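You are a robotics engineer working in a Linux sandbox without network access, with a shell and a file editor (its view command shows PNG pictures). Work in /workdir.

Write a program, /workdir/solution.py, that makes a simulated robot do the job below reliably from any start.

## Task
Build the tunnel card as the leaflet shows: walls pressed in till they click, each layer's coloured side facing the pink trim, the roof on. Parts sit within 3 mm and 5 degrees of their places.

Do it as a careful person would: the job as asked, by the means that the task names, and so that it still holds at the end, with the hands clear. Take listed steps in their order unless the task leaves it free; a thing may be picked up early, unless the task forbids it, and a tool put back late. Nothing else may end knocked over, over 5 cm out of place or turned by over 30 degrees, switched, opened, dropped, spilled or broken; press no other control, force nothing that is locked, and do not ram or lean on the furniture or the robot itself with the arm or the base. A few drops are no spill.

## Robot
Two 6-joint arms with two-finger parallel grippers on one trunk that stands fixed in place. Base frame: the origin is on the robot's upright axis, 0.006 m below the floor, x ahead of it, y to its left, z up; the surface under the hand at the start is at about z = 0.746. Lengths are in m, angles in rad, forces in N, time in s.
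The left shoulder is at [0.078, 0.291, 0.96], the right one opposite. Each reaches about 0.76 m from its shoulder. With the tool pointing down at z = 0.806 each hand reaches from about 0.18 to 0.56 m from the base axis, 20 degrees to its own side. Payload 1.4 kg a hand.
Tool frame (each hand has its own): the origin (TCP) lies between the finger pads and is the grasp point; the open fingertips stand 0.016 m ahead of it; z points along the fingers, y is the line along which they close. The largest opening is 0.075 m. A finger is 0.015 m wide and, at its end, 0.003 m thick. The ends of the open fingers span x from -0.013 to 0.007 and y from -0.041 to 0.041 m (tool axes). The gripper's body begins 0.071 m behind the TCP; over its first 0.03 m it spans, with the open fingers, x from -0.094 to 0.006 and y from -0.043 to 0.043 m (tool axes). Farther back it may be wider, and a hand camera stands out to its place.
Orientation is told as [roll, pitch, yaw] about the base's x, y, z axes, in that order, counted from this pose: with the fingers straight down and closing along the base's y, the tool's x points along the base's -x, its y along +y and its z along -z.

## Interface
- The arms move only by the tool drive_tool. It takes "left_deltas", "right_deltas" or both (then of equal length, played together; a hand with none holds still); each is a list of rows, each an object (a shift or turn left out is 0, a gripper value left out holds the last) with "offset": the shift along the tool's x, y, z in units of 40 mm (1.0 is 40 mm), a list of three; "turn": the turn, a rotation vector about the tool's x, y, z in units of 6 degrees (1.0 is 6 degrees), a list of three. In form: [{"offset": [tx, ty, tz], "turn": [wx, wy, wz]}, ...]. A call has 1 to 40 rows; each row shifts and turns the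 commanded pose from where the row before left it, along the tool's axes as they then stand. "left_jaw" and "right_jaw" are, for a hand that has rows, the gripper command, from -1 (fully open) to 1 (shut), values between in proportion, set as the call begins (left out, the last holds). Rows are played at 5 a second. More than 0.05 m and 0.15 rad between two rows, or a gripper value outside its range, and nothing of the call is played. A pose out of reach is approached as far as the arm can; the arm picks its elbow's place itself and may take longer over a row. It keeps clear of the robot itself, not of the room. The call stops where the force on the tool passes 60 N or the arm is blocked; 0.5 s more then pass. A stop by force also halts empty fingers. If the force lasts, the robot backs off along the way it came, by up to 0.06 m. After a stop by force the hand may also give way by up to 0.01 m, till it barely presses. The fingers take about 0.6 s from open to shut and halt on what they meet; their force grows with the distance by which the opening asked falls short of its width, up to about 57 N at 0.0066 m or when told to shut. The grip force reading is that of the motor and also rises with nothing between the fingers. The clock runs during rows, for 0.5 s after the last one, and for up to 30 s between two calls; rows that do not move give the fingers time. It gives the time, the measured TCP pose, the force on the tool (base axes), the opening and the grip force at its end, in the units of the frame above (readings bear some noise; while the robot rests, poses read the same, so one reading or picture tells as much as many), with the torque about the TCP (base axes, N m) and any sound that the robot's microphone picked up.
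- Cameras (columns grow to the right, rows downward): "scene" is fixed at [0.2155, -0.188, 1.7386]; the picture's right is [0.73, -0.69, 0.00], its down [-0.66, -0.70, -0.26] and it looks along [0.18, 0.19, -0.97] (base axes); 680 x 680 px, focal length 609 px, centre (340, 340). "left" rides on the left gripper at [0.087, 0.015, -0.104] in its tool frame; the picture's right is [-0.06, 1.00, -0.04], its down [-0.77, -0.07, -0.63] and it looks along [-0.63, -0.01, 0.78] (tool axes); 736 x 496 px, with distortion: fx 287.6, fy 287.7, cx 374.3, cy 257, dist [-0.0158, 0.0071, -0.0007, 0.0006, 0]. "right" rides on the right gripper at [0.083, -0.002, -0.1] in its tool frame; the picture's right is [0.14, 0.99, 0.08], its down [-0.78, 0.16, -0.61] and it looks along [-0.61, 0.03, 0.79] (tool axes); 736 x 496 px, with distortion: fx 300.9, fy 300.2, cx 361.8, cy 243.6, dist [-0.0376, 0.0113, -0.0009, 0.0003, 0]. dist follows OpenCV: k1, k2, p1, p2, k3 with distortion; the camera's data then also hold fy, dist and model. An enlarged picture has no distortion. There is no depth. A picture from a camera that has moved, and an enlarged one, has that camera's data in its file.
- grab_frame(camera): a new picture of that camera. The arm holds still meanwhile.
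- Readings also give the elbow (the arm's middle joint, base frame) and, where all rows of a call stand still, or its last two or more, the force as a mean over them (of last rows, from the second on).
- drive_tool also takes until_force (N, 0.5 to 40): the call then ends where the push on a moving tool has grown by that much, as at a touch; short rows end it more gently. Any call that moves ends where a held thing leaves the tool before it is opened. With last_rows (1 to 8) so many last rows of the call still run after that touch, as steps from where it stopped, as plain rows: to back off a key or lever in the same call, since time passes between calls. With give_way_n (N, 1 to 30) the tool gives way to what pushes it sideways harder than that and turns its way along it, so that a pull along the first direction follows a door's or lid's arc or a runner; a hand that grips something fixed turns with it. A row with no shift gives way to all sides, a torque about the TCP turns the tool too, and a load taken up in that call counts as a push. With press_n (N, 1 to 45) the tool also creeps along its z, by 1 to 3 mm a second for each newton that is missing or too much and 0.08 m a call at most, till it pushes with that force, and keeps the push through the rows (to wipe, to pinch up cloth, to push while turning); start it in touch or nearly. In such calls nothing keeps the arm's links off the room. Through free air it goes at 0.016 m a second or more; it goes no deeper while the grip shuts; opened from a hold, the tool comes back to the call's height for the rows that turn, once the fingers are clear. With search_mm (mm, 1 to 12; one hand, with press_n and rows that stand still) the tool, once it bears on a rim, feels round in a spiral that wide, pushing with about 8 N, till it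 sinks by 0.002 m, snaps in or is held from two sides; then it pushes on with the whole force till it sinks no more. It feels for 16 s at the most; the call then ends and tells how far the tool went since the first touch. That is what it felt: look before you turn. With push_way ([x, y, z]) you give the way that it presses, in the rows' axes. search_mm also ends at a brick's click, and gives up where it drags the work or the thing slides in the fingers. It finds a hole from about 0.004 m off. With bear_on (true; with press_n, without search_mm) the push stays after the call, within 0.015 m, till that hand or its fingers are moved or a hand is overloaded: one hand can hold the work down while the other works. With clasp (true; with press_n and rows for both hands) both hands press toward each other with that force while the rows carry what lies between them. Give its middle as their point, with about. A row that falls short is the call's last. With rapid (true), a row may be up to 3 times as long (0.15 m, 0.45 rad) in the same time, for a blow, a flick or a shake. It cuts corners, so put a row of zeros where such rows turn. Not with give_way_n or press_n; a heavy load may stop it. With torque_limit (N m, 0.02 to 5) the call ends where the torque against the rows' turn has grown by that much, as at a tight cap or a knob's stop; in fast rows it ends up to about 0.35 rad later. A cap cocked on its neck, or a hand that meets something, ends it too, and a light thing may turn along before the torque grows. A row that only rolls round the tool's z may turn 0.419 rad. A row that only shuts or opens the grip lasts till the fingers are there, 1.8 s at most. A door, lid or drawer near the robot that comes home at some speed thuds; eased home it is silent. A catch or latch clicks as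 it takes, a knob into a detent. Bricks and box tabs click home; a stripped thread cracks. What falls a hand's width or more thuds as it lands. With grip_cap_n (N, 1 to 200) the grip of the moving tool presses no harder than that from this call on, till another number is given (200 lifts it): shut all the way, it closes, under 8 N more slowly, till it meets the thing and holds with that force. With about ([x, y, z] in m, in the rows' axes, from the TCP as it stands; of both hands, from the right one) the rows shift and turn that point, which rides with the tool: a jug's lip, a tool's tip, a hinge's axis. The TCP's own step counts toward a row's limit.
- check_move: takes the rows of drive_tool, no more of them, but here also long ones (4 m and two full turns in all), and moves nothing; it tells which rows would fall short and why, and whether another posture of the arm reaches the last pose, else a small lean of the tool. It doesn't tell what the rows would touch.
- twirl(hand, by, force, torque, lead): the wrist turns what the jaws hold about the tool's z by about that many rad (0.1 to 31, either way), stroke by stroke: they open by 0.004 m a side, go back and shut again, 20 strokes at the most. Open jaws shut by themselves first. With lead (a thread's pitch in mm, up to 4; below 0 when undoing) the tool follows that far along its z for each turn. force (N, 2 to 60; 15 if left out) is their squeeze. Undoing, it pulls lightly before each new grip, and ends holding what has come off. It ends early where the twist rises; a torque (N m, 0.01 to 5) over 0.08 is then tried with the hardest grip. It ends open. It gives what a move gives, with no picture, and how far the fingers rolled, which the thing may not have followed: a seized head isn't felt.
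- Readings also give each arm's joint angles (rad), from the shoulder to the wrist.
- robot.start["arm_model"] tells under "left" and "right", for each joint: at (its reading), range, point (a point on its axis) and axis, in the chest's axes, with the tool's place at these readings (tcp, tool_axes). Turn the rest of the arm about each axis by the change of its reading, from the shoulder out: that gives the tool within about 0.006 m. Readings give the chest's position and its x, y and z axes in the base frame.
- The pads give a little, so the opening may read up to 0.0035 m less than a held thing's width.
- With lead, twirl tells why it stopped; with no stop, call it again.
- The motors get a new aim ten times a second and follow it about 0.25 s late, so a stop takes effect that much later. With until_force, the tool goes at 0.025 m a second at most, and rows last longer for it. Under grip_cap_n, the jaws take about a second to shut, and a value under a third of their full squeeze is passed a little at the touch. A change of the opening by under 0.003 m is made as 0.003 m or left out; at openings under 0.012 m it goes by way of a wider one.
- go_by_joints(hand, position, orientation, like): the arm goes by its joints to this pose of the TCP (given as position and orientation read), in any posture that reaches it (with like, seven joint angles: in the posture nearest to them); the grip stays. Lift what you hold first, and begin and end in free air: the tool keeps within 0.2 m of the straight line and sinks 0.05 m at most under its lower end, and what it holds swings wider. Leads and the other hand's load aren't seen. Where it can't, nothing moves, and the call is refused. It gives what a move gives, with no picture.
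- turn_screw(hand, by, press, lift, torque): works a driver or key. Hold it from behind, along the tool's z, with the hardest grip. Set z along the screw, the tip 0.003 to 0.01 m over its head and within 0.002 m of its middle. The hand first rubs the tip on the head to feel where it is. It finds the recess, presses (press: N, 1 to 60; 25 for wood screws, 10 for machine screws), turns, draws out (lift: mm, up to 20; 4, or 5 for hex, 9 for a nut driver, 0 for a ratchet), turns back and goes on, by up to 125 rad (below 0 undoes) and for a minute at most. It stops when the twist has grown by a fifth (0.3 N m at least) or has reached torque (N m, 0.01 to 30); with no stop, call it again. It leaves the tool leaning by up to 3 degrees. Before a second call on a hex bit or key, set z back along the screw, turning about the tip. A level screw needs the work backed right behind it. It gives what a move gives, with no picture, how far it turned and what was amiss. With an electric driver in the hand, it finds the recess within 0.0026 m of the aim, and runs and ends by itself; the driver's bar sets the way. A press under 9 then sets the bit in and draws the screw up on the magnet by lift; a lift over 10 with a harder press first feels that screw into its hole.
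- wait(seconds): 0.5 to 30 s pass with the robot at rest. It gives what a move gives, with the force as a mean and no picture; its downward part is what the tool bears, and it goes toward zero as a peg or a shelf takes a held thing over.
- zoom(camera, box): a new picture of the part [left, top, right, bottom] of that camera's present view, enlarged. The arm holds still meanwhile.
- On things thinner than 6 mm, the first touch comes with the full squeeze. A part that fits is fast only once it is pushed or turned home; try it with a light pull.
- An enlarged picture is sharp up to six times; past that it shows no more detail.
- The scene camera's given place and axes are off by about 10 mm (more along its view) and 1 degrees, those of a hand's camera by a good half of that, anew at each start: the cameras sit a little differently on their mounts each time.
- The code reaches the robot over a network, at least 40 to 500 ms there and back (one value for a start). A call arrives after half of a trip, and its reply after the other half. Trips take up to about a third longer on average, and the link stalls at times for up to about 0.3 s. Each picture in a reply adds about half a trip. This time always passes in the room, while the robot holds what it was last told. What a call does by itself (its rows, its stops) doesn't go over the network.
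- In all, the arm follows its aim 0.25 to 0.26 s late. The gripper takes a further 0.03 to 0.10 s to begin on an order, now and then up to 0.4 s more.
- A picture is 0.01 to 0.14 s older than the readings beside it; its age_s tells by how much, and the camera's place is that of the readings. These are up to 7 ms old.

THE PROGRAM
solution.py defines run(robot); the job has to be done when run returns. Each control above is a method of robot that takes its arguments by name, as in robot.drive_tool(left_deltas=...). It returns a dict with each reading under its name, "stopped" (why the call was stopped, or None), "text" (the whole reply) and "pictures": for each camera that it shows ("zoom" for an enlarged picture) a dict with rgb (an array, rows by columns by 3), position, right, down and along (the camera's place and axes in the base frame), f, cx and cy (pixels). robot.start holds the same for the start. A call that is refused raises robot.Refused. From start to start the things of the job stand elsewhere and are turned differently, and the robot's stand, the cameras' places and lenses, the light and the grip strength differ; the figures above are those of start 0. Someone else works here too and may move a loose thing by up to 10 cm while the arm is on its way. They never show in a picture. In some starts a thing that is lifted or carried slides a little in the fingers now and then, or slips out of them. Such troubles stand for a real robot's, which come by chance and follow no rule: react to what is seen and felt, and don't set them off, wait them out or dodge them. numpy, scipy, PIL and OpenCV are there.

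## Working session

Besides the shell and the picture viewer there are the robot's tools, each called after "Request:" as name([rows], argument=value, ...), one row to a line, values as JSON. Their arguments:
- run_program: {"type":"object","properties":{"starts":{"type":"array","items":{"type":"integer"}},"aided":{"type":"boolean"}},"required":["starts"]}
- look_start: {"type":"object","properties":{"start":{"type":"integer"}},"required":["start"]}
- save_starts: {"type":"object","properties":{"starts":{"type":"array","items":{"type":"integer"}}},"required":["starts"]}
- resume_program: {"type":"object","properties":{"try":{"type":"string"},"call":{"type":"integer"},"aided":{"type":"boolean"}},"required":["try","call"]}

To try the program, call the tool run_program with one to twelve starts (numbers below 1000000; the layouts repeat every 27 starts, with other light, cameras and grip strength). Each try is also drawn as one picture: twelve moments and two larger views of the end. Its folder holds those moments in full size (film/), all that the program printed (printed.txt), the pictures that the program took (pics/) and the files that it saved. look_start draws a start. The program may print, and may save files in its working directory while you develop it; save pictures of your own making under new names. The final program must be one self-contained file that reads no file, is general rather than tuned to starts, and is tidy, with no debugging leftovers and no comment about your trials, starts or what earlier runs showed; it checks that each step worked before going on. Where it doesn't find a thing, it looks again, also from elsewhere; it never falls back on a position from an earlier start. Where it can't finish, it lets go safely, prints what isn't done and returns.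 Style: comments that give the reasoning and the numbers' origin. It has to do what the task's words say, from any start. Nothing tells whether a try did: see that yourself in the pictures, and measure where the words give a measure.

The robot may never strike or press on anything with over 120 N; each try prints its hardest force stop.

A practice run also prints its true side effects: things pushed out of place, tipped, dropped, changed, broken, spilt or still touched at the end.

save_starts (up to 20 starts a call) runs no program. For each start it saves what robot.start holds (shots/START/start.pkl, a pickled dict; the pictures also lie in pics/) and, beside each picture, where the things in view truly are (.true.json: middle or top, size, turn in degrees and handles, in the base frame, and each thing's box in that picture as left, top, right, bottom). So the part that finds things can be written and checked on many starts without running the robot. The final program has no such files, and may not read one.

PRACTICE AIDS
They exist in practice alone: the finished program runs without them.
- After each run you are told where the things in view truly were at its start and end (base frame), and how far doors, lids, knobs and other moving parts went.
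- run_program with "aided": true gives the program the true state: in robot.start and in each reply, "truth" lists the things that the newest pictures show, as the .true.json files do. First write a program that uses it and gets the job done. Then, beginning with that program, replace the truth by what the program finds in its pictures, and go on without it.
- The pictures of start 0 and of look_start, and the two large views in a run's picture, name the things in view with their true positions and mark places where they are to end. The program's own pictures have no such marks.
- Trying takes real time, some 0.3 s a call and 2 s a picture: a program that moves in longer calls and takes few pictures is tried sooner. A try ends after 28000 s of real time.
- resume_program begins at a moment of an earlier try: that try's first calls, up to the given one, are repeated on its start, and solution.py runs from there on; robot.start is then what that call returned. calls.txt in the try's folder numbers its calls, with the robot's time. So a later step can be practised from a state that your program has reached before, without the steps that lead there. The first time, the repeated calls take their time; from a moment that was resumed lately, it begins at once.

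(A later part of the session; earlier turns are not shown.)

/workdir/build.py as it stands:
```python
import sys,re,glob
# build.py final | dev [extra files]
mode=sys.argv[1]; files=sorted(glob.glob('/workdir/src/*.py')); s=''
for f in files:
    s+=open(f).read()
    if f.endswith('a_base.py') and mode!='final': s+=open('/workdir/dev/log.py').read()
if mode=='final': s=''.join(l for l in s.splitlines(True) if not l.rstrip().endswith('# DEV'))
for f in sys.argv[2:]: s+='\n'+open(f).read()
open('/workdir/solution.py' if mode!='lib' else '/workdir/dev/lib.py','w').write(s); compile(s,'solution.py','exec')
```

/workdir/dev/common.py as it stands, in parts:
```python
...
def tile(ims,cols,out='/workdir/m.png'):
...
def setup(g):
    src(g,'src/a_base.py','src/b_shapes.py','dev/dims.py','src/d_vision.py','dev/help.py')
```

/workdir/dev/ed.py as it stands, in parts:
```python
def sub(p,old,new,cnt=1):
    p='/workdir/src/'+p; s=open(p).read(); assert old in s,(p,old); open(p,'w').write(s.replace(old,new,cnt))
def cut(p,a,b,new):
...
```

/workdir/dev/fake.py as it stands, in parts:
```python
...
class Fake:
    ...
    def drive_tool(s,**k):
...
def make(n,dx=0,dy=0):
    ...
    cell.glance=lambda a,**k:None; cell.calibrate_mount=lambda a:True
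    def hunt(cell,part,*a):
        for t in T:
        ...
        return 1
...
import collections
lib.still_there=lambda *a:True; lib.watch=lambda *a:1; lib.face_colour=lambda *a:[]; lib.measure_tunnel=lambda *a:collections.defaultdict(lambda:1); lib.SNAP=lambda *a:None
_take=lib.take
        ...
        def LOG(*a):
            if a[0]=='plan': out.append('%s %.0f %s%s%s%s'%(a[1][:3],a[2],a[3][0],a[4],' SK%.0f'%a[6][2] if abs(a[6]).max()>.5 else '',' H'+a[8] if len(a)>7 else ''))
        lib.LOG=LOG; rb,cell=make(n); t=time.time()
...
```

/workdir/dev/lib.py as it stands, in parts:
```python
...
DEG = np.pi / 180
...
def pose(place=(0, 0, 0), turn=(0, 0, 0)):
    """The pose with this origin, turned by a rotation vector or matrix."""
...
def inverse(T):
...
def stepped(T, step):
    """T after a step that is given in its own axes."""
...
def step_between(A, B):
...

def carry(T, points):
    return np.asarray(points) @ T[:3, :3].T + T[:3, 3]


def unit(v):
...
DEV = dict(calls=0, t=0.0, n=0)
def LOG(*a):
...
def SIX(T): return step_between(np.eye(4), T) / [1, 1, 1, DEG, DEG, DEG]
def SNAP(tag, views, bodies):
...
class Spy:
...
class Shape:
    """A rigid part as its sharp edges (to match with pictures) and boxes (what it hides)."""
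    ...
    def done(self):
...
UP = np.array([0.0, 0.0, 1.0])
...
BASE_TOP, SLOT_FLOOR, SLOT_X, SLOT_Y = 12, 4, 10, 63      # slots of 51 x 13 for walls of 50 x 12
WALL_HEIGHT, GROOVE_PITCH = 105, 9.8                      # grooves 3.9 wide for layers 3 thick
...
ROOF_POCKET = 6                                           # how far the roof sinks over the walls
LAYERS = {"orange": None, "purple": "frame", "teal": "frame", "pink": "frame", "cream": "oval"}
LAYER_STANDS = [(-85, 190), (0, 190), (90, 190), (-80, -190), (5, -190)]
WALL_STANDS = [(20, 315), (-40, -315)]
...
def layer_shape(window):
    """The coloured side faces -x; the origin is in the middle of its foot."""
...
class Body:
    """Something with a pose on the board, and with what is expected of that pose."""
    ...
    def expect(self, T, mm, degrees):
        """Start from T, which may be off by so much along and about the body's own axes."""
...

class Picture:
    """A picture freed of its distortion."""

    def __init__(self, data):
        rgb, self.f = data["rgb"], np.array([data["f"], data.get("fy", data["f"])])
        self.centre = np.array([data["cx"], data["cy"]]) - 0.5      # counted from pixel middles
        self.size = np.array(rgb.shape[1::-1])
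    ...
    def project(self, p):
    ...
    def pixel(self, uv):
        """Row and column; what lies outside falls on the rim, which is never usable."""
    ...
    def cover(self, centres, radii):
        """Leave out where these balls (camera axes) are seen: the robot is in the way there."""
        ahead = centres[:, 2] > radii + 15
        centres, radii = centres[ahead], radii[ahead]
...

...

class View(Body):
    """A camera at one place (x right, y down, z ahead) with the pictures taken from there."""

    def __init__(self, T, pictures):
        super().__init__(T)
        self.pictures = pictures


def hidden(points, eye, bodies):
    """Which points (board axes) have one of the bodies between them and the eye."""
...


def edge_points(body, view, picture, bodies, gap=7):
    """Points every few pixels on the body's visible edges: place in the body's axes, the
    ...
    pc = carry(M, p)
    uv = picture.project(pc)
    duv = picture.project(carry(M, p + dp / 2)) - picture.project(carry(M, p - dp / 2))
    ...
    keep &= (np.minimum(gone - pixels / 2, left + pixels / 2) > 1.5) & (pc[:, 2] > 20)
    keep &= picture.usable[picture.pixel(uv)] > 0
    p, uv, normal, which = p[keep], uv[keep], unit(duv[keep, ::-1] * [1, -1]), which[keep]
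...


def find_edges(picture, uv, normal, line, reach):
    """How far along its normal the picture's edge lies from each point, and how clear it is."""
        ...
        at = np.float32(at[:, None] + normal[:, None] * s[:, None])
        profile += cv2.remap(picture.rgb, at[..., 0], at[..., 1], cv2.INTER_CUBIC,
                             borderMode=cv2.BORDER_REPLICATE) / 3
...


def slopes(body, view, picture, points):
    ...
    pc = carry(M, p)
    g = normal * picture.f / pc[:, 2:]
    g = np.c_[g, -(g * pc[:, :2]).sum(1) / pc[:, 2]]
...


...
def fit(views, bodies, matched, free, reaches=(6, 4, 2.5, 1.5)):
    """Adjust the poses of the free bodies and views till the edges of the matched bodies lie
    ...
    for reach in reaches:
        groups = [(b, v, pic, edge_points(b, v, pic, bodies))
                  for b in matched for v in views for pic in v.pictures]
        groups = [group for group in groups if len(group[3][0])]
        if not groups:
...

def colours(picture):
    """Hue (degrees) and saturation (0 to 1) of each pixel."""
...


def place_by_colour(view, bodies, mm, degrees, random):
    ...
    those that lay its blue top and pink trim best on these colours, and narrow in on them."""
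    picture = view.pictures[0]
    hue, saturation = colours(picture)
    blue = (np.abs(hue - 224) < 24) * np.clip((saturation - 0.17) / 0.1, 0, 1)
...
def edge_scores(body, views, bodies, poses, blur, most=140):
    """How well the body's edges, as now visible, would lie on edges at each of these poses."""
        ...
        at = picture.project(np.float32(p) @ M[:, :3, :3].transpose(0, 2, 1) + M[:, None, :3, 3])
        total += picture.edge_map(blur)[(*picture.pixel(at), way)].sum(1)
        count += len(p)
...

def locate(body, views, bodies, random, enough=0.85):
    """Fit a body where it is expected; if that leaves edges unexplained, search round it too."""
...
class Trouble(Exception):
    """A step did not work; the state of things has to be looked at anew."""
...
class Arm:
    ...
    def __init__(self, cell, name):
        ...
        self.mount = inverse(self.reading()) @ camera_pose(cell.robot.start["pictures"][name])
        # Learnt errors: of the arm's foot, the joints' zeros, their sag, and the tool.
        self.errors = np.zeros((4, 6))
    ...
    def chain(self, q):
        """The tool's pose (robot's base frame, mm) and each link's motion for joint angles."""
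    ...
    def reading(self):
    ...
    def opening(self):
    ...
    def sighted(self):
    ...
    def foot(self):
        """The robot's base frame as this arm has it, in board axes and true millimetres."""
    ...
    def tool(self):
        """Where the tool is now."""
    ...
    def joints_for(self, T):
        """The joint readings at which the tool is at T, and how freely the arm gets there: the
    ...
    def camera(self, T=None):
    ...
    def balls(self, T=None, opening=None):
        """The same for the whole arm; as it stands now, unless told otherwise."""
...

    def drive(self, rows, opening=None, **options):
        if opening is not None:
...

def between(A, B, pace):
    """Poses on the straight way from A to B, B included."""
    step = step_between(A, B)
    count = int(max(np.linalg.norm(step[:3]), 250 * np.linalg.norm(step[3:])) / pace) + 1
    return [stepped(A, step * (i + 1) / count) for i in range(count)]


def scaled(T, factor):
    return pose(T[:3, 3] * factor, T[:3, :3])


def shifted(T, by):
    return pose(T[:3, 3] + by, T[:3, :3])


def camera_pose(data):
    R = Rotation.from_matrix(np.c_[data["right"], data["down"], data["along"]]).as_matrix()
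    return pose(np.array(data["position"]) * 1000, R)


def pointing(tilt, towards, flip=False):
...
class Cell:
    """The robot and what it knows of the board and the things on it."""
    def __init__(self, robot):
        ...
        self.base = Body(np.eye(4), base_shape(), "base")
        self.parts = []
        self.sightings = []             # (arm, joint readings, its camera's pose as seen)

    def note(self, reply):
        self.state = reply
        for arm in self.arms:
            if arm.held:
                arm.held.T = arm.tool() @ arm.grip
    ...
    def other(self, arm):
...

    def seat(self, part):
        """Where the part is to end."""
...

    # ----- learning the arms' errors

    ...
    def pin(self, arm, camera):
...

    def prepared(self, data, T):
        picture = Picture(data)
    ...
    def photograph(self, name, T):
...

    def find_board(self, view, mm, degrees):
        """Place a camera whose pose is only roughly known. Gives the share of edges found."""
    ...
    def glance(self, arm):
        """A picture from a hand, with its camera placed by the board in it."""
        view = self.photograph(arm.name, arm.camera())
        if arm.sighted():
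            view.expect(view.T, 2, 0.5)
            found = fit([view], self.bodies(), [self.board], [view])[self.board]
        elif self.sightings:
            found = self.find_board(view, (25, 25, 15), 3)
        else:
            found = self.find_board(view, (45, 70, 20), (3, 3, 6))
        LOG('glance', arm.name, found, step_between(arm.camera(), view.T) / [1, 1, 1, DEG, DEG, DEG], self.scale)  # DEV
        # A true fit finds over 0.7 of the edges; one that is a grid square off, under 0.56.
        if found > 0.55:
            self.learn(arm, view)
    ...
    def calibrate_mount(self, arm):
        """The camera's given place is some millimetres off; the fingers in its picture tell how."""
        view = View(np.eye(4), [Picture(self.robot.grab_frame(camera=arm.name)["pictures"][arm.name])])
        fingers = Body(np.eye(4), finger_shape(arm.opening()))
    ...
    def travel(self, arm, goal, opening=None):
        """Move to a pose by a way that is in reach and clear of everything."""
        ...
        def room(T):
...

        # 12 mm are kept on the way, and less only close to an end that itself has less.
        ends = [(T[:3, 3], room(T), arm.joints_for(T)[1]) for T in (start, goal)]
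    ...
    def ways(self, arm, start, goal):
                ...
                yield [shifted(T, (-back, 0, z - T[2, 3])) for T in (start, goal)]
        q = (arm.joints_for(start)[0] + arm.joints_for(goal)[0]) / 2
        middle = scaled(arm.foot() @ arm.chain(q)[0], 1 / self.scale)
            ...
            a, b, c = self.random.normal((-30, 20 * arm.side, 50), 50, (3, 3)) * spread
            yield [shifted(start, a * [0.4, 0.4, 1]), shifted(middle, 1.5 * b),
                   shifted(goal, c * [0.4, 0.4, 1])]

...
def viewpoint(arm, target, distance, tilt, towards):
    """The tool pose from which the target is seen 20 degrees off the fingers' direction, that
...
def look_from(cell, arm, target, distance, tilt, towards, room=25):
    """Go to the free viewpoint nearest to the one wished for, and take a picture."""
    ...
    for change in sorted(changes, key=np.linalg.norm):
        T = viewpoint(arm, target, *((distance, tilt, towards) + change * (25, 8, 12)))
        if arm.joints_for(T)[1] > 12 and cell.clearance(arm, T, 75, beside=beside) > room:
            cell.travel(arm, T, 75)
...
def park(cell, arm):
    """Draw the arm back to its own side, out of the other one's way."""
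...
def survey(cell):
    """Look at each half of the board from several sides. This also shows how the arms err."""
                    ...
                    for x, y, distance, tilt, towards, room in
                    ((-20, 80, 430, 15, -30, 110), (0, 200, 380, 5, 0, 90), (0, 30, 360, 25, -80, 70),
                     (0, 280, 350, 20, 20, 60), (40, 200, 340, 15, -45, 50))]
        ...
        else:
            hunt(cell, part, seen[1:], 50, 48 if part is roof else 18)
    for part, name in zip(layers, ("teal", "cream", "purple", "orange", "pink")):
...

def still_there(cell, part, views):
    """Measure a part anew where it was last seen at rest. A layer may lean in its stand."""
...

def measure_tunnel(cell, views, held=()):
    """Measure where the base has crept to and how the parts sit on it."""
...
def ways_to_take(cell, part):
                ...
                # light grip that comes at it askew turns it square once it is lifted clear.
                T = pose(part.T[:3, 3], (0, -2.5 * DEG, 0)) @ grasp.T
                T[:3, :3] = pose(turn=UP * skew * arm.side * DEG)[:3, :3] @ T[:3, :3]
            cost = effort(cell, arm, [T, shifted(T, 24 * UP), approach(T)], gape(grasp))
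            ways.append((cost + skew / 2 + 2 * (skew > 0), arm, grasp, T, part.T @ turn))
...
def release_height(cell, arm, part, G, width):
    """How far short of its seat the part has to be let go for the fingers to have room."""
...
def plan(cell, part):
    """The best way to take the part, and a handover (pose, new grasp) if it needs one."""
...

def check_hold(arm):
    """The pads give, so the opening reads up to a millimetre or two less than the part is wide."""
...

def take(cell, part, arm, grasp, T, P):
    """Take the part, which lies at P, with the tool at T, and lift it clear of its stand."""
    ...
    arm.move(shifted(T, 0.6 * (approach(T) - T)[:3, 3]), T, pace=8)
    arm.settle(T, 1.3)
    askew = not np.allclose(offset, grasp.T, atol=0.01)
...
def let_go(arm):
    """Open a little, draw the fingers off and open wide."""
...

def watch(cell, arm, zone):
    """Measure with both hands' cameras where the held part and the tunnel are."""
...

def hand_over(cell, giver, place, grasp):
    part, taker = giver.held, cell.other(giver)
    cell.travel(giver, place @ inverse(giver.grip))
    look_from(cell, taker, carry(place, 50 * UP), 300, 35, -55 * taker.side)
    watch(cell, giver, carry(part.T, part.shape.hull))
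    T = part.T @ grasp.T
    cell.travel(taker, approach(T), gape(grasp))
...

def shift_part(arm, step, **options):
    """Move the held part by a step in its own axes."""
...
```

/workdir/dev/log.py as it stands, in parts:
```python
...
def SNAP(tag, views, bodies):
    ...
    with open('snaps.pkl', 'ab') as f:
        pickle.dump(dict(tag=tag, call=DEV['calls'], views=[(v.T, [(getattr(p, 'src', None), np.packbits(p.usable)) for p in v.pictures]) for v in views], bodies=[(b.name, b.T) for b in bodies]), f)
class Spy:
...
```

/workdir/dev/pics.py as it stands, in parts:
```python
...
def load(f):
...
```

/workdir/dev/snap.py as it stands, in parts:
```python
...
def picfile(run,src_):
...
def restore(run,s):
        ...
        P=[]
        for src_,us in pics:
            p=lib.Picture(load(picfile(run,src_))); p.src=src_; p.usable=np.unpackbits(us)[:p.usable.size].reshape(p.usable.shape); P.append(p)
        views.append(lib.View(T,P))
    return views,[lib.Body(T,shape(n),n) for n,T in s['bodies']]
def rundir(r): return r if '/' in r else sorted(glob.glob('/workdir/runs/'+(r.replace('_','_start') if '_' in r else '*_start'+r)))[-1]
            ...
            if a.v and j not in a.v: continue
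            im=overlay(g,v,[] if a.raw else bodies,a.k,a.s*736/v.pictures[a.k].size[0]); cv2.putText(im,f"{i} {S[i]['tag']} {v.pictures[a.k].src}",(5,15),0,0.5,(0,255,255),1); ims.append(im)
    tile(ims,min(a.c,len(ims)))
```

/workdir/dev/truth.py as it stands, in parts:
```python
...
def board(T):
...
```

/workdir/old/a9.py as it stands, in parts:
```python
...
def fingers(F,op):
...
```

```bash
cd /workdir && cp -r src /workdir/src_013 && cat dev/common.py && cd dev && cat > e1.py <<'E'
from ed import *
import re
# ---- one picture per view
p='d_vision.py'
sub(p,'''class Picture:
    """A picture freed of its distortion."""

    def __init__(self, data):
''','''class View(Body):
    """A picture, freed of its distortion, and its camera's pose (x right, y down, z ahead)."""

    def __init__(self, T, data):
        super().__init__(T)
''')
cut(p,'class View(Body):\n    """A camera at one','def hidden','')
sub(p,'''        """Leave out where these balls (camera axes) are seen: the robot is in the way there."""
''','''        """Leave out where these balls are seen: the robot is in the way there."""
        centres = carry(inverse(self.T), centres)
''')
sub(p,'''        groups = [(b, v, pic, edge_points(b, v, pic, bodies))
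                  for b in matched for v in views for pic in v.pictures]
        groups = [group for group in groups if len(group[3][0])]''','''        groups = [(b, v, edge_points(b, v, bodies)) for b in matched for v in views]
        groups = [group for group in groups if len(group[2][0])]''')
sub(p,'    picture = view.pictures[0]\n    hue','    hue')
sub(p,'        picture = view.pictures[0]\n','')
s=open('/workdir/src/'+p).read()
s=s.replace('view, picture, ','view, ').replace('picture.project','view.project').replace('picture.usable','view.usable').replace('picture.pixel','view.pixel').replace('picture.rgb','view.rgb').replace('picture.f ','view.f ').replace('picture.edge_map','view.edge_map').replace('find_edges(picture','find_edges(view').replace('colours(picture)','colours(view)')
open('/workdir/src/'+p,'w').write(s)
sub(p,'enough=0.85','enough=0.8')
open('/workdir/src/'+p,'a').write('''

def hunt(body, views, bodies, radius, degrees):
    """Look for a body all round where it was thought to be, standing on the same face."""
    start, leads = body.T, []
    patch = np.array(list(product(np.arange(-24, 25, 3.0), np.arange(-24, 25, 3.0), [0])))
    marks = np.arange(-(radius // 50), radius // 50 + 1) * 50
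    for x, y, yaw in product(marks, marks, range(-degrees, degrees + 1, 6)):
        body.T = shifted(turned(start, yaw * DEG * UP), (x, y, 0))
        poses = np.tile(body.T, (len(patch), 1, 1))
        poses[:, :3, 3] += patch
        score = edge_scores(body, views, bodies, poses, 3)
        leads.append((score.max(), poses[score.argmax()]))
    results = []
    for score, T in sorted(leads, key=lambda lead: -lead[0])[:4]:
        body.expect(T, 3, 3)
        results.append((fit(views, bodies, [body], [body], (4, 2.5, 1.5))[body], body.T))
        LOG('  hunt', body.name, score, results[-1][0], SIX(body.T))  # DEV
    found, body.T = max(results, key=lambda result: result[0])
    return found
''')
# ---- base helpers
p='e_arm.py'
cut(p,'def between(A, B, pace):','def camera_pose','')
sub('a_base.py','def carry(T, points):','''def between(A, B, pace):
    """Poses on the straight way from A to B, B included; 4 mrad count as one millimetre."""
    step = step_between(A, B)
    count = int(max(np.linalg.norm(step[:3]), 250 * np.linalg.norm(step[3:])) / pace) + 1
    return [stepped(A, step * (i + 1) / count) for i in range(count)]


def scaled(T, factor):
    return pose(T[:3, 3] * factor, T[:3, :3])


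def shifted(T, by):
    return pose(T[:3, 3] + by, T[:3, :3])


def turned(T, by):
    return pose(T[:3, 3], pose(turn=by)[:3, :3] @ T[:3, :3])


def carry(T, points):''')
sub(p,'''        # Learnt errors''','''        self.command = self.reading()   # the sum of all rows so far; the tool trails it
        # Learnt errors''')
cut(p,'    def drive(self, rows','def camera_pose','''    def drive(self, steps, opening=None, **options):
        if opening is not None:
            options[self.name + "_jaw"] = float(np.clip(1 - opening / 37.5, -1, 1))
        options[self.name + "_deltas"] = [{"offset": (step[:3] / 40).tolist(),
                                           "turn": (step[3:] / (6 * DEG)).tolist()} for step in steps]
        stopped = self.cell.note(self.cell.robot.drive_tool(**options))["stopped"]
        if stopped:
            self.command = self.reading()
            raise Trouble(f"the {self.name} arm was {stopped}")
        for step in steps:
            self.command = stepped(self.command, step)

    def set_jaws(self, opening, **options):
        self.drive(np.zeros((4, 6)), opening, **options)

    def move(self, *poses, pace=30, nudge=False, opening=None):
        """Drive the tool through these poses, at so many mm a row; it ends about 2 mm off.
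        A nudge adds the way from here to there to the command, and so keeps earlier corrections."""
        steps, at = [], self.reading() if nudge else self.command
        for A, B in zip((self.tool(), *poses), poses):
            for T in between(A, B, pace):
                for aim in between(at, self.chain(self.joints_for(T)[0])[0], 36):
                    steps.append(step_between(at, aim))
                    at = aim
        for first in range(0, len(steps), 39):
            self.drive(steps[first:first + 39] + [np.zeros(6)], opening)

    def settle(self, T, within=1.3):
        """The soft joints stop short or go too far, so what is left is driven again."""
        for _ in range(4):
            step = step_between(self.tool(), T)
            if np.linalg.norm(step * [1, 1, 1, 60, 60, 60]) < within:
                return
            self.move(stepped(self.tool(), 0.8 * step), nudge=True)


''')
p='f_cell.py'
sub(p,'''        self.parts = []
''','''        self.parts, self.clicks = [], 0
''')
sub(p,'''        self.state = reply
''','''        self.state = reply
        self.clicks += "snap" in reply["text"] or "click" in reply["text"]
''')
cut(p,'    def seat(self, part):','    # ----- learning','''    def built(self):
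        return [part for part in self.parts if part.placed]

    def seat(self, part):
        """Where the part is to end. Layers and roof go in at the walls' tops, which may lean."""
        T = self.base.T @ part.place
        walls = [wall for wall in self.built() if wall.kind == "wall"]
        if part.kind == "wall" or len(walls) < 2:
            return T
        left, right = (carry(inverse(self.base.T) @ wall.T, WALL_HEIGHT * UP) for wall in walls)
        x, y = (left + right)[:2] / 2 - (SLOT_X, 0)
        return stepped(T, (x, y, 0, 0, 0, (right[0] - left[0]) / (2 * SLOT_Y)))

''')
cut(p,'    def prepared(self, data, T):','    def find_board','''    def photograph(self, camera, T, points=None):
        """A picture from a camera that is at T; enlarged, if it need only show these points."""
        if points is None:
            view = View(T, self.robot.grab_frame(camera=camera)["pictures"][camera])
        else:
            whole = View(T, self.robot.start["pictures"][camera])
            uv = np.clip(whole.project(carry(inverse(T), points)), 0, whole.size)
            half = whole.size / 2 * np.clip(((np.ptp(uv, axis=0) + 20) / whole.size).max(), 0.2, 1)
            middle = np.clip((uv.min(0) + uv.max(0)) / 2, half, whole.size - half)
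            box = [int(v) for v in (*(middle - half), *(middle + half))]
            view = View(T, self.robot.zoom(camera=camera, box=box)["pictures"]["zoom"])
        for arm in self.arms:
            view.cover(*arm.balls())
        return view

''')
cut(p,'        if arm.sighted():\n            view.expect','        LOG(\'glance\'','''        view.expect(view.T, 2, 0.5)
        found = arm.sighted() and fit([view], self.bodies(), [self.board], [view])[self.board]
        if found < 0.62:
            LOG('  wide', found)  # DEV
            near, view.T = (found, view.T), arm.camera()
            slack = (10, 2) if arm.sighted() else ((25, 25, 15), 3) if self.sightings \\
                else ((45, 70, 20), (3, 3, 6))
            found, view.T = max(near, (self.find_board(view, *slack), view.T), key=lambda r: r[0])
''')
sub(p,'''View(np.eye(4), [Picture(self.robot.grab_frame(camera=arm.name)["pictures"][arm.name])])''','''View(np.eye(4), self.robot.grab_frame(camera=arm.name)["pictures"][arm.name])''')
cut(p,'        # 12 mm are kept on the way','        q = (arm.joints_for(start)[0]','''        # Less than the gap asked for is kept only close to an end that itself has less.
        ends = [(T[:3, 3], room(T), arm.joints_for(T)[1]) for T in (start, goal)]

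        def free(A, B, keep):
            for T in between(A, B, 10):
                need = min(keep, *(gap - 1 + keep / 100 * np.linalg.norm(T[:3, 3] - p)
                                   for p, gap, _ in ends))
                if arm.joints_for(T)[1] < min(4, *(e[2] - 1 for e in ends)) or room(T) < need:
                    return False
            return True

        for keep, way in self.ways(arm, start, goal):
            if all(free(A, B, keep) for A, B in zip([start] + way, way + [goal])):
                LOG('travel', arm.name, keep, len(way), goal[:3, 3])  # DEV
                return arm.move(*way, goal, pace=18 if arm.held else 30, opening=opening)
        raise Trouble(f"no free way for the {arm.name} arm")

    def ways(self, arm, start, goal):
        """The gap to keep and the poses to pass: none, then over the top, then ever wider
        detours. The wider gap allows for a part that slides down in the fingers."""
        for keep in (24, 12):
            yield keep, []
            for back, up in product((0, 40, 80), (0, 20, 45, 80, 120)):
                z = max(start[2, 3], goal[2, 3]) + up
                yield keep, [shifted(T, (-back, 0, z - T[2, 3])) for T in (start, goal)]
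''')
sub(p,'''            yield [shifted(start, a * [0.4, 0.4, 1]), shifted(middle, 1.5 * b),
                   shifted''','''            yield 12, [shifted(start, a * [0.4, 0.4, 1]), shifted(middle, 1.5 * b),
                       shifted''')
p='c_kit.py'
sub(p,'''LAYERS = {"orange": None, "purple": "frame", "teal": "frame", "pink": "frame", "cream": "oval"}
''','''# The leaflet's order, from the rearmost groove forward: name, window and the colour of the band
# along the top of the front (red, green, blue).
LAYERS = [("orange", None, (183, 115, 93)), ("purple", "frame", (90, 66, 136)),
          ("teal", "frame", (32, 94, 99)), ("pink", "frame", (154, 62, 101)),
          ("cream", "oval", (152, 147, 143))]
''')
p='g_find.py'
sub(p,'''        T = viewpoint(arm, target, *((distance, tilt, towards) + change * (25, 8, 12)))
''','''        # From more than 70 degrees to the side the layers are seen only edge on.
        wish = (distance, tilt, towards) + change * (25, 8, 12)
        T = viewpoint(arm, target, *wish[:2], np.clip(wish[2], -70, 70))
''')
sub(p,'25, -80, 70','25, -70, 70')
cut(p,'            hunt(cell, part, seen[1:]','def still_there','''            hunt(part, seen[1:], cell.bodies(), 50, 48 if part is roof else 18)
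    # Light and cameras shift the colours, so the five are matched with the leaflet as a whole.
    faces = {layer: face_colour(cell, layer, views[1] + views[-1]) for layer in layers}
    layers = max(permutations(layers), key=lambda order: sum(
        unit(faces[layer]) @ unit(colour) for layer, (_, _, colour) in zip(order, LAYERS)))
    for groove, (layer, (name, window, _)) in enumerate(zip(layers, LAYERS)):
        LOG('colour', name, faces[layer], layer.T[:2, 3])  # DEV
        layer.name, layer.shape = name + " layer", layer_shape(window)
        layer.place[0, 3] += GROOVE_PITCH * (2 - groove)
    cell.parts = [*walls, *layers, roof]
    SNAP('survey', views[1] + views[-1], cell.bodies())  # DEV


def face_colour(cell, layer, views):
    """The colour of the band above the layer's window, on the side towards the robot."""
    points = carry(layer.T, list(product([-1.6], range(-50, 51, 4), (82, 85))))
    samples = [np.ones((1, 3))]
    for view in views:
        at, eye = view.pixel(view.project(carry(inverse(view.T), points))), view.T[:3, 3]
        facing = unit(points - eye) @ layer.T[:3, 0] > 0.25
        samples.append(view.rgb[at][facing & ~hidden(points, eye, cell.bodies()) & (view.usable[at] > 0)])
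    return np.median(np.vstack(samples), axis=0)


''')
cut(p,'def measure_tunnel',None,'''def measure_tunnel(cell, views):
    """Find where the base has crept or been pushed to, with all that is built on it."""
    base, shape = cell.base, Shape()
    for body in [base] + cell.built():
        place = np.zeros(6) if body is base else np.tile(body.place[:3, 3], 2)
        shape.edges += list(body.shape.edges + np.r_[place, np.zeros(8)])
        shape.boxes += list(body.shape.boxes + place)
    tunnel = Body(base.T, shape.done(), "tunnel")
    bodies = [cell.board, tunnel] + [part for part in cell.parts if not part.placed]
    tunnel.expect(levelled(base.T), (2, 2, 0.2), (0.1, 0.1, 1))
    found = locate(tunnel, views, bodies, cell.random, 0.72)
    if found < 0.55 and hunt(tunnel, views, bodies, 100, 30) < 0.55:
        SNAP('no tunnel', views, cell.bodies())  # DEV
        raise Trouble("the base is not to be seen")
    motion = tunnel.T @ inverse(base.T)
    for body in [base] + cell.built():
        body.T = motion @ body.T


def levelled(T):
    """The nearest pose that lies flat on the board."""
    return pose(T[:3, 3] * [1, 1, 0], UP * np.arctan2(T[1, 0], T[0, 0]))


def refine(cell, views, part):
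    """Adjust cameras, base, walls and this part together: how they lie to each other then
    comes out to about 0.2 mm, better than where any of them is."""
    walls = [wall for wall in cell.built() if wall.kind == "wall"]
    cell.base.expect(levelled(cell.base.T), (2, 2, 0.2), (0.1, 0.1, 1))
    for wall in walls:
        wall.expect(cell.seat(wall), 0.3, 0.3)
    for view in views:
        view.expect(view.T, 1, 0.3)
    things = [cell.base, *walls, part]
    return fit(views, cell.bodies(), [cell.board] + things, views + things, (4, 2.5, 1.5))[part]
''')
sub('h_plan.py','''                T = pose(part.T[:3, 3], (0, -2.5 * DEG, 0)) @ grasp.T
                T[:3, :3] = pose(turn=UP * skew * arm.side * DEG)[:3, :3] @ T[:3, :3]
''','''                T = turned(pose(part.T[:3, 3], (0, -2.5 * DEG, 0)) @ grasp.T,
                           UP * skew * arm.side * DEG)
''')
p='i_job.py'
cut(p,'def check_hold','def take','''def gripping(arm):
    """The pads give, so the opening reads up to a millimetre or two less than the part is wide."""
    width = arm.width * arm.cell.scale
    return max(width - 3.5, 0.9) < arm.opening() < width + 2


def check_hold(arm):
    if not gripping(arm):
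        raise Trouble(f"the {arm.held.name} is not in the fingers")


''')
sub(p,'arm.settle(T, 1.3)','arm.settle(T)')
cut(p,'def watch','def hand_over','''def watch(cell, arm, views):
    """Measure in pictures from both hands where the held part and the tunnel are."""
    part = arm.held
    check_hold(arm)
    measure_tunnel(cell, list(views.values()))
    # A held part can slide and swivel between the pads, but stays flat against them.
    across = np.abs(arm.grip[1, :3])
    part.expect(arm.tool() @ arm.grip, (3, 3, 6) * (1 - across) + 0.4, 2.5 * across + 0.4)
    locate(part, list(views.values()), cell.bodies(), cell.random)
    found = refine(cell, list(views.values()), part)
    for each, view in views.items():
        cell.pin(each, view.T)
    LOG('watch', part.name, found, SIX(inverse(mouth(cell, part)) @ part.T), 'slid', SIX(inverse(arm.tool() @ arm.grip) @ part.T), 'base', SIX(cell.base.T)[[0, 1, 5]])  # DEV
    SNAP('watch ' + part.name, views.values(), cell.bodies())  # DEV
    return found > 0.55


def close_ups(cell, part):
    """Enlarged pictures of the held part and what is under it, from hands that have moved
    little since they last saw the board."""
    zone = carry(part.T, np.r_[part.shape.hull, part.shape.hull - 22 * UP])
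    views = {arm: cell.photograph(arm.name, arm.camera(), zone) for arm in cell.arms}
    for arm, view in views.items():
        view.expect(view.T, 0.7, 0.25)
        fit([view], cell.bodies(), [cell.board, cell.base, *cell.built()[:2]], [view])
        cell.pin(arm, view.T)
    return views


def remeasure_grip(cell, arm, views):
    if not watch(cell, arm, views):
        raise Trouble(f"the {arm.held.name} is not to be seen in the fingers")
    arm.grip = inverse(arm.tool()) @ arm.held.T


''')
sub(p,'''    look_from(cell, taker, carry(place, 50 * UP), 300, 35, -55 * taker.side)
    watch(cell, giver, carry(part.T, part.shape.hull))
''','''    view = look_from(cell, taker, carry(place, 50 * UP), 300, 35, -55 * taker.side)
    remeasure_grip(cell, giver, {taker: view, giver: cell.glance(giver)})
''')
cut(p,'def shift_part',None,'''def mouth(cell, part):
    """The pose at which the part's foot is just about to enter its slot, grooves or pockets."""
    return shifted(cell.seat(part), part.rim * UP)


def steer(arm, goal, down, gain, pace=4):
    """Lower the held part, and take away a share of its error beside the goal's upright line.
    Gives its new step from the goal."""
    off = step_between(goal, arm.tool() @ arm.grip)
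    off = np.r_[off[:2] * (1 - gain), off[2] - down, off[3:] * (1 - gain)]
    arm.move(stepped(goal, off) @ inverse(arm.grip), pace=pace, nudge=True)
    check_hold(arm)
    return step_between(goal, arm.held.T)


def foot_errors(part, off):
    """How far a small step takes each point of the part's foot."""
    return off[:3] + np.cross(off[3:], part.shape.hull[part.shape.hull[:, 2] == 0])


def peck(arm, goal):
    """Lower the part in small steps, steering it over its opening. The joints stick and slip by
    about as much as the parts have play, so it may land on the rim. Then it lags behind or,
    if it is a layer, bows and skids aside. Tells whether it seems to have gone in."""
    part, waited = arm.held, 0
    off = step_between(goal, part.T)
    aim = off[2]
    while off[2] > (-5.5 if part.kind == "layer" else -3.5):
        miss = (np.abs(foot_errors(part, off)).max(0)[:2] / part.play).max()
        wait = miss > 1 + max(off[2] - 2, 0) and off[2] > 0.8 and waited < 5
        down = 0 if wait else max(1.6, off[2] - 4)
        off = steer(arm, goal, down, 0.7 if off[2] > 0.3 else 0.2)
        aim, waited = aim - down, waited + wait
        LOG('  peck', round(aim, 1), off / [1, 1, 1, DEG, DEG, DEG], arm.cell.state[arm.name + '_force'])  # DEV
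        if (aim < -3 and off[2] - aim > 3.5) or (off[2] < 0 and abs(off[0]) > 2.3):
            return False
    return True


def thread(cell, arm):
    """Bring the held part over its place and start it in. After a miss it is lifted off again:
    rubbing it about on the rim would only drag the loose base along."""
    part, observer = arm.held, cell.other(arm)

    def over(height):
        return shifted(mouth(cell, part), height * UP) @ inverse(arm.grip)

    for _ in range(3):
        height = next((h for h in (28, 22) if arm.joints_for(over(h))[1] > 3), 16)
        cell.travel(arm, over(height))
        check_hold(arm)
        target = mouth(cell, part)[:3, 3] * [1, 1, 0.8] + 15 * UP
        view = look_from(cell, observer, target, 280, 35, 55 * arm.side)
        remeasure_grip(cell, arm, {observer: view, arm: cell.glance(arm)})
        if np.linalg.norm(step_between(mouth(cell, part), part.T)[:2]) < 15:
            break
        park(cell, observer)
    for attempt in range(12):
        arm.move(over(7), pace=5)
        if attempt % 2 == 0:
            remeasure_grip(cell, arm, close_ups(cell, part))
        # If the pictures mislead by a few tenths, aiming a little beside the mark makes up for it.
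        scatter = cell.random.normal(size=6) * min(attempt, 6) * [0.08, 0.08, 0, 0, 0, 0.001]
        if peck(arm, stepped(mouth(cell, part), scatter)) and watch(cell, arm, close_ups(cell, part)):
            errors = foot_errors(part, step_between(mouth(cell, part), part.T))
            if errors[:, 2].max() < -2 and np.abs(errors[:, 0]).max() < 1.8:
                LOG('IN', part.name, attempt)  # DEV
                return
        arm.move(shifted(arm.tool(), 8 * UP), pace=5, nudge=True)
    raise Trouble(f"the {part.name} did not go in")


def slide_down(cell, arm, height):
    """Lower a part that has entered till it is so far short of its seat. The steps are short
    enough for a jam to be noticed at under 20 N."""
    goal = shifted(cell.seat(arm.held), height * UP)
    aim, stride = step_between(goal, arm.tool() @ arm.grip)[2], 6
    while aim > 0:
        off = steer(arm, goal, min(stride, aim), 0.5)
        aim, stride = max(aim - stride, 0), 11
        LOG('  down', round(aim, 1), off / [1, 1, 1, DEG, DEG, DEG], cell.state[arm.name + '_force'])  # DEV
        if off[2] - aim > 6 or abs(off[0]) > 4.5:
            raise Trouble(f"the {arm.held.name} jams")


def press_home(cell, arm, clicks):
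    """Push the held wall down till it clicks. The arm gives about 1 mm for each newton, and
    push fits take 38 N at most."""
    seat, pushed = cell.seat(arm.held), 0
    while cell.clicks == clicks and pushed < 60 and cell.state[arm.name + "_force"][2] < 50:
        off = steer(arm, seat, 4, 0, pace=2.1)
        pushed += 4
        LOG('  press', pushed, off / [1, 1, 1, DEG, DEG, DEG], cell.state[arm.name + '_force'])  # DEV
    arm.move(arm.tool())
    if cell.clicks == clicks:
        raise Trouble(f"the {arm.held.name} did not click")


def check_seat(cell, part, views):
    """See that a part that was let go has come to rest at its seat."""
    fall = max(step_between(cell.seat(part), part.T)[2], 0)
    part.T = cell.seat(part)
    measure_tunnel(cell, views)
    part.expect(cell.seat(part), (0.7, 0.7, 2 + fall / 2), 0.7)
    locate(part, views, cell.bodies(), cell.random, 0.72)
    found = refine(cell, views, part)
    off = step_between(cell.base.T @ part.place, part.T)
    LOG('PLACED', part.name, found, off / [1, 1, 1, DEG, DEG, DEG], 'base', SIX(cell.base.T)[[0, 1, 5]])  # DEV
    SNAP('placed ' + part.name, views, cell.bodies())  # DEV
    part.placed = found > 0.5 and np.linalg.norm(off[:3]) < 2.5 and np.linalg.norm(off[3:]) < 3 * DEG
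    if not part.placed:
        raise Trouble(f"the {part.name} is not in its place")


def put_in(cell, arm):
    part, clicks = arm.held, cell.clicks
    thread(cell, arm)
    if part.kind == "wall":
        press_home(cell, arm, clicks)
    else:
        slide_down(cell, arm, release_height(cell, arm, part, inverse(arm.grip), arm.width))
    let_go(arm)
    check_seat(cell, part, [cell.glance(each) for each in cell.arms])


def install(cell, part):
    arm = next((arm for arm in cell.arms if arm.held), None)
    if arm is None:
        way, handover = plan(cell, part)
        arm = way[0]
        park(cell, cell.other(arm))
        take(cell, part, *way)
        if handover:
            arm = hand_over(cell, arm, *handover)
    put_in(cell, arm)


def recover(cell, part):
    """After a mishap: get the hands clear and see where the part is now."""
    for arm in cell.arms:
        if arm.held and not gripping(arm):
            let_go(arm)
        elif arm.held:
            depth = -step_between(mouth(cell, part), part.T)[2]
            arm.move(shifted(arm.tool(), max(depth + 10, 0) * UP), pace=6)
    for arm in cell.arms:
        if not arm.held:
            park(cell, arm)
    if not any(arm.held for arm in cell.arms):
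        cell.robot.grab_frame(camera="scene")  # DEV
        x, y = part.T[:2, 3]
        arm = cell.arms[int(y < 0)]
        views = [look_from(cell, arm, (x, y, 0), 360, tilt, towards * arm.side, 70)
                 for tilt, towards in ((5, 0), (20, 20), (20, -50))]
        part.T = shifted(levelled(part.T), 8 * UP * (part.kind == "roof"))
        found = hunt(part, views, cell.bodies(), 100, 48)
        SNAP('hunted ' + part.name, views, cell.bodies())  # DEV
        if found < 0.55:
            raise Trouble(f"the {part.name} is not to be found")


def build(cell):
    survey(cell)
    for part in cell.parts:
        for attempt in range(3):
            try:
                install(cell, part)
                break
            except Trouble as trouble:
                LOG('TROUBLE', trouble)  # DEV
                print(trouble)
                recover(cell, part)
        else:
            raise Trouble("gave up")
    for arm in cell.arms:
        park(cell, arm)


def run(robot):
    robot = Spy(robot)  # DEV
    cell = Cell(robot)
    try:
        build(cell)
    except Exception:
        LOG(traceback.format_exc()); print(traceback.format_exc()[-200:])  # DEV
''')
E
python3 e1.py && grep -n "picture" ../src/d_vision.py | grep -v '"""\|#' ; cd .. && python3 build.py lib && python3 -m pyflakes dev/lib.py 2>&1 | head
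```

```text
import sys,glob,pickle,json,re,time
sys.path.insert(0,'/workdir/dev')
import numpy as np, cv2
np.set_printoptions(precision=2,suppress=True,linewidth=200)
from pics import load
def src(g,*names):
    for n in names: exec(compile(open('/workdir/'+n).read(),n,'exec'),g)
def overlay(g,view,bodies,k=0,scale=1,dots=True):
    pic=view.pictures[k]; im=np.clip(pic.rgb[:,:,::-1],0,255).astype(np.uint8).copy()
    im[pic.usable==0,2]=np.minimum(im[pic.usable==0,2].astype(int)+40,255)
    im=cv2.resize(im,None,fx=scale,fy=scale,interpolation=cv2.INTER_CUBIC if scale>1 else cv2.INTER_AREA)
    for b in bodies:
        pts=g['edge_points'](b,view,pic,bodies)
        if not len(pts[0]): continue
        uv=pic.project(g['carry'](g['inverse'](view.T)@b.T,pts[0])); sh,cl=g['find_edges'](pic,uv,pts[1],b.shape.edges[pts[2],12],1.5)
        for p,s,c in zip(uv,sh,cl):
            cv2.circle(im,tuple(np.int32(((p+.5)*scale-.5)*16)),14,(0,255,0) if abs(s)<1 and c>.3 else (0,0,255),-1,cv2.LINE_AA,4)
    return im
def tile(ims,cols,out='/workdir/m.png'):
    H=max(i.shape[0] for i in ims);W=max(i.shape[1] for i in ims)
    ims=[np.pad(i,((0,H-i.shape[0]),(0,W-i.shape[1]),(0,0))) for i in ims]
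    while len(ims)%cols: ims.append(np.zeros_like(ims[0]))
    cv2.imwrite(out,np.vstack([np.hstack(ims[i:i+cols]) for i in range(0,len(ims),cols)]))
def setup(g):
    src(g,'src/a_base.py','src/b_shapes.py','dev/dims.py','src/d_vision.py','dev/help.py')
python3.13: No module named pyflakes
```

```bash
cd /workdir/dev && python3 - <<'E'
def sub(p,a,b):
    s=open(p).read(); assert a in s,(p,a); open(p,'w').write(s.replace(a,b))
sub('common.py',"pic=view.pictures[k];","pic=view;")
sub('common.py',"(b,view,pic,bodies)","(b,view,bodies)")
sub('log.py',"[(getattr(p, 'src', None), np.packbits(p.usable)) for p in v.pictures]","[(v.src, np.packbits(v.usable))]")
sub('snap.py',"""        P=[]
        for src_,us in pics:
            p=lib.Picture(load(picfile(run,src_))); p.src=src_; p.usable=np.unpackbits(us)[:p.usable.size].reshape(p.usable.shape); P.append(p)
        views.append(lib.View(T,P))""","""        src_,us=pics[-1]
        p=lib.View(T,load(picfile(run,src_))); p.src=src_; p.usable=np.unpackbits(us)[:p.usable.size].reshape(p.usable.shape); views.append(p)""")
sub('snap.py',"v.pictures[a.k]","v")
sub('fake.py',"def hunt(cell,part,*a):","def hunt(part,*a):")
sub('fake.py',"lib.face_colour=lambda *a:[];","lib.face_colour=lambda c,l,v:np.array(lib.LAYERS[[2,4,1,0,3][lib.LAYER_STANDS.index(tuple(l.T[:2,3]))]][2]); lib.close_ups=lambda *a:0; lib.check_seat=lambda c,p,v:(setattr(p,'T',c.seat(p)),setattr(p,'placed',True));")
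sub('fake.py',"            if a[0]=='plan'","            if a[0]=='TROUBLE': out.append(str(a)); raise ValueError\n            if a[0]=='plan'")
E
OMP_NUM_THREADS=1 python3 fake.py 0 16 18
```

```text
0 11s 185 lef 4 l(-2 t20); rig 3 r(-2 t10); ora 5 r(0 t38 R); pur 15 r(-45 t62 R); tea 8 r(-15 t38 R); pin 7 r(0 t38 R); cre 8 l(15 t38 L); roo 7 r(0 11|t48 R)
16 9s 191 lef 7 l(-2 t45); rig 4 r(-2 t15); ora 9 r(0 t46 R); pur 16 r(-30 t70 R) SK-1; tea 8 r(0 t54 R); pin 9 r(0 t26 L flip); cre 12 l(30 t70 L); roo 9 r(-20 13|t32 R)
18 10s 188 lef 4 l(-2 t15); rig 6 r(-2 t35); ora 6 l(0 t54 L); pur 16 l(0 t62 L) SK7; tea 9 l(15 t38 L); pin 10 r(0 t62 R); cre 8 l(0 t38 L); roo 17 r(-13 -62 18|t40)
```

```bash
cd /workdir && python3 build.py dev
```

```text
(no output)
```

Request:
run_program(starts=[0,2,7,16], aided=true)

```text
start 0: the program ran to its end; ended at 367 s after 247 calls; force stops 0; side effects: tunnel tree is still touched; picture: runs/014_start0/film.png
truly, at the start (base frame, m): orange sky layer middle [0.38, -0.215, 0.797], turned -94.0 degrees; purple hill layer middle [0.57, 0.143, 0.79], turned -94.0 degrees; teal tree layer middle [0.4, 0.155, 0.793], turned -94.0 degrees; pink tulip layer middle [0.461, -0.22, 0.796], turned -94.0 degrees; cream window layer middle [0.483, 0.149, 0.798], turned -94.0 degrees; tunnel card roof middle [0.549, -0.272, 0.767], turned 83.0 degrees; white grooved wall middle [0.511, 0.269, 0.805], turned 86.0 degrees; white grooved wall middle [0.409, -0.339, 0.805], turned 86.0 degrees; tunnel card base middle [0.472, -0.036, 0.76], turned -94.0 degrees; blue project board middle [0.47, -0.036, 0.759], turned -94.0 degrees
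truly, at the end (base frame, m): orange sky layer middle [0.522, -0.028, 0.809], turned -91.0 degrees; purple hill layer middle [0.512, -0.028, 0.802], turned -91.0 degrees; teal tree layer middle [0.504, -0.028, 0.908], turned -90.0 degrees; pink tulip layer middle [0.461, -0.22, 0.796], turned -94.0 degrees; cream window layer middle [0.483, 0.149, 0.798], turned -94.0 degrees; tunnel card roof middle [0.549, -0.272, 0.767], turned 83.0 degrees; white grooved wall middle [0.504, 0.033, 0.809], turned 89.0 degrees; white grooved wall middle [0.502, -0.09, 0.809], turned 89.0 degrees; tunnel card base middle [0.495, -0.028, 0.76], turned -91.0 degrees; blue project board middle [0.47, -0.036, 0.759], turned -94.0 degrees; tunnel card leaflet middle [0.754, -0.031, 0.879], turned -92.0 degrees
the teal layer jams
the teal layer jams
the teal layer jams
ack (most recent call last):
  File "solution.py", line 1524, in run
    build(cell)
    ~~~~~^^^^^^
  File "solution.py", line 1515, in build
    raise Trouble("gave up")
<run_path>.Trouble: gave up

start 2: the program ran to its end; ended at 331 s after 174 calls; force stops 0; side effects: tunnel hill is still touched; picture: runs/014_start2/film.png
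truly, at the start (base frame, m): orange sky layer middle [0.35, -0.221, 0.799], turned -93.0 degrees; purple hill layer middle [0.534, 0.14, 0.791], turned -93.0 degrees; teal tree layer middle [0.363, 0.15, 0.794], turned -93.0 degrees; pink tulip layer middle [0.431, -0.225, 0.797], turned -93.0 degrees; cream window layer middle [0.448, 0.145, 0.799], turned -93.0 degrees; tunnel card roof middle [0.517, -0.259, 0.769], turned -93.0 degrees; white grooved wall middle [0.472, 0.265, 0.806], turned 87.0 degrees; white grooved wall middle [0.381, -0.345, 0.806], turned 87.0 degrees; tunnel card base middle [0.438, -0.04, 0.761], turned -93.0 degrees; blue project board middle [0.436, -0.04, 0.76], turned -93.0 degrees
truly, at the end (base frame, m): orange sky layer middle [0.476, -0.03, 0.857], turned -92.0 degrees; purple hill layer middle [0.459, -0.035, 0.923], turned -92.0 degrees; teal tree layer middle [0.363, 0.15, 0.794], turned -93.0 degrees; pink tulip layer middle [0.431, -0.225, 0.797], turned -93.0 degrees; cream window layer middle [0.448, 0.145, 0.799], turned -93.0 degrees; tunnel card roof middle [0.517, -0.259, 0.769], turned -93.0 degrees; white grooved wall middle [0.46, 0.032, 0.863], turned 88.0 degrees; white grooved wall middle [0.456, -0.09, 0.846], turned 88.0 degrees; tunnel card base middle [0.457, -0.022, 0.805], turned -92.0 degrees; blue project board middle [0.436, -0.04, 0.76], turned -93.0 degrees; tunnel card leaflet middle [0.723, -0.021, 0.88], turned -94.0 degrees
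the purple layer jams
the base is not to be seen
the base is not to be seen
ack (most recent call last):
  File "solution.py", line 1524, in run
    build(cell)
    ~~~~~^^^^^^
  File "solution.py", line 1515, in build
    raise Trouble("gave up")
<run_path>.Trouble: gave up

start 7: the program ran to its end; ended at 398 s after 256 calls; force stops 0; side effects: tunnel tree is still touched; picture: runs/014_start7/film.png
truly, at the start (base frame, m): orange sky layer middle [0.37, -0.33, 0.791], turned -93.0 degrees; purple hill layer middle [0.549, 0.024, 0.784], turned -93.0 degrees; teal tree layer middle [0.383, 0.031, 0.786], turned -93.0 degrees; pink tulip layer middle [0.452, -0.334, 0.79], turned -93.0 degrees; cream window layer middle [0.463, 0.027, 0.792], turned -93.0 degrees; tunnel card roof middle [0.536, -0.366, 0.762], turned -93.0 degrees; white grooved wall middle [0.502, 0.145, 0.798], turned 88.0 degrees; white grooved wall middle [0.392, -0.427, 0.798], turned 88.0 degrees; tunnel card base middle [0.457, -0.153, 0.754], turned -93.0 degrees; blue project board middle [0.456, -0.153, 0.753], turned -93.0 degrees; beech feed block middle [0.437, 0.585, 0.768], turned -133.0 degrees; black hand wheel middle [0.565, 0.603, 0.785], turned -92.0 degrees; black bearing clamp middle [0.435, 0.71, 0.749], turned -89.0 degrees; silver bearing block middle [0.437, 0.76, 0.761], turned -92.0 degrees; tunnel card leaflet middle [0.733, -0.152, 0.873], turned -95.0 degrees
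truly, at the end (base frame, m): orange sky layer middle [0.486, -0.154, 0.802], turned -93.0 degrees; purple hill layer middle [0.476, -0.153, 0.795], turned -93.0 degrees; teal tree layer middle [0.467, -0.151, 0.917], turned -93.0 degrees; pink tulip layer middle [0.452, -0.334, 0.79], turned -93.0 degrees; cream window layer middle [0.462, 0.027, 0.792], turned -93.0 degrees; tunnel card roof middle [0.536, -0.366, 0.762], turned -93.0 degrees; white grooved wall middle [0.47, -0.094, 0.802], turned 87.0 degrees; white grooved wall middle [0.464, -0.213, 0.802], turned 87.0 degrees; tunnel card base middle [0.459, -0.153, 0.754], turned -93.0 degrees; blue project board middle [0.456, -0.153, 0.753], turned -93.0 degrees; tunnel card leaflet middle [0.733, -0.152, 0.873], turned -95.0 degrees; beech feed block middle [0.437, 0.585, 0.768], turned -133.0 degrees
the teal layer is not to be seen in the fingers
the teal layer is not to be seen in the fingers
the teal layer is not to be seen in the fingers
ack (most recent call last):
  File "solution.py", line 1524, in run
    build(cell)
    ~~~~~^^^^^^
  File "solution.py", line 1515, in build
    raise Trouble("gave up")
<run_path>.Trouble: gave up

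start 16: the program ran to its end; ended at 151 s after 88 calls; force stops 0; side effects: tunnel wall0 is still touched; picture: runs/014_start16/film.png
truly, at the start (base frame, m): orange sky layer middle [0.435, -0.304, 0.802], turned -95.0 degrees; purple hill layer middle [0.631, 0.058, 0.794], turned -95.0 degrees; teal tree layer middle [0.459, 0.072, 0.797], turned -95.0 degrees; pink tulip layer middle [0.517, -0.31, 0.8], turned -95.0 degrees; cream window layer middle [0.541, 0.065, 0.802], turned -95.0 degrees; tunnel card roof middle [0.602, -0.372, 0.771], turned 105.0 degrees; white grooved wall middle [0.572, 0.186, 0.809], turned 85.0 degrees; white grooved wall middle [0.463, -0.43, 0.809], turned 85.0 degrees; beech feed block middle [0.492, 0.633, 0.776], turned -114.0 degrees
truly, at the end (base frame, m): orange sky layer middle [0.435, -0.304, 0.802], turned -95.0 degrees; purple hill layer middle [0.631, 0.058, 0.794], turned -95.0 degrees; teal tree layer middle [0.459, 0.072, 0.797], turned -95.0 degrees; pink tulip layer middle [0.517, -0.31, 0.8], turned -95.0 degrees; cream window layer middle [0.541, 0.065, 0.802], turned -95.0 degrees; tunnel card roof middle [0.602, -0.372, 0.771], turned 105.0 degrees; white grooved wall middle [0.54, -0.061, 0.833], turned 86.0 degrees; white grooved wall middle [0.502, -0.18, 0.841], turned 84.0 degrees; tunnel card base middle [0.526, -0.122, 0.783], turned -95.0 degrees; blue project board middle [0.527, -0.123, 0.762], turned -95.0 degrees; tunnel card leaflet middle [0.799, -0.208, 0.882], turned -96.0 degrees
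the right arm was stopped in row 25 (right hand): the held thing left the tool; the commanded pose is now the measured one
no free way for the right arm
no free way for the right arm
ack (most recent call last):
  File "solution.py", line 1524, in run
    build(cell)
    ~~~~~^^^^^^
  File "solution.py", line 1515, in build
    raise Trouble("gave up")
<run_path>.Trouble: gave up
```

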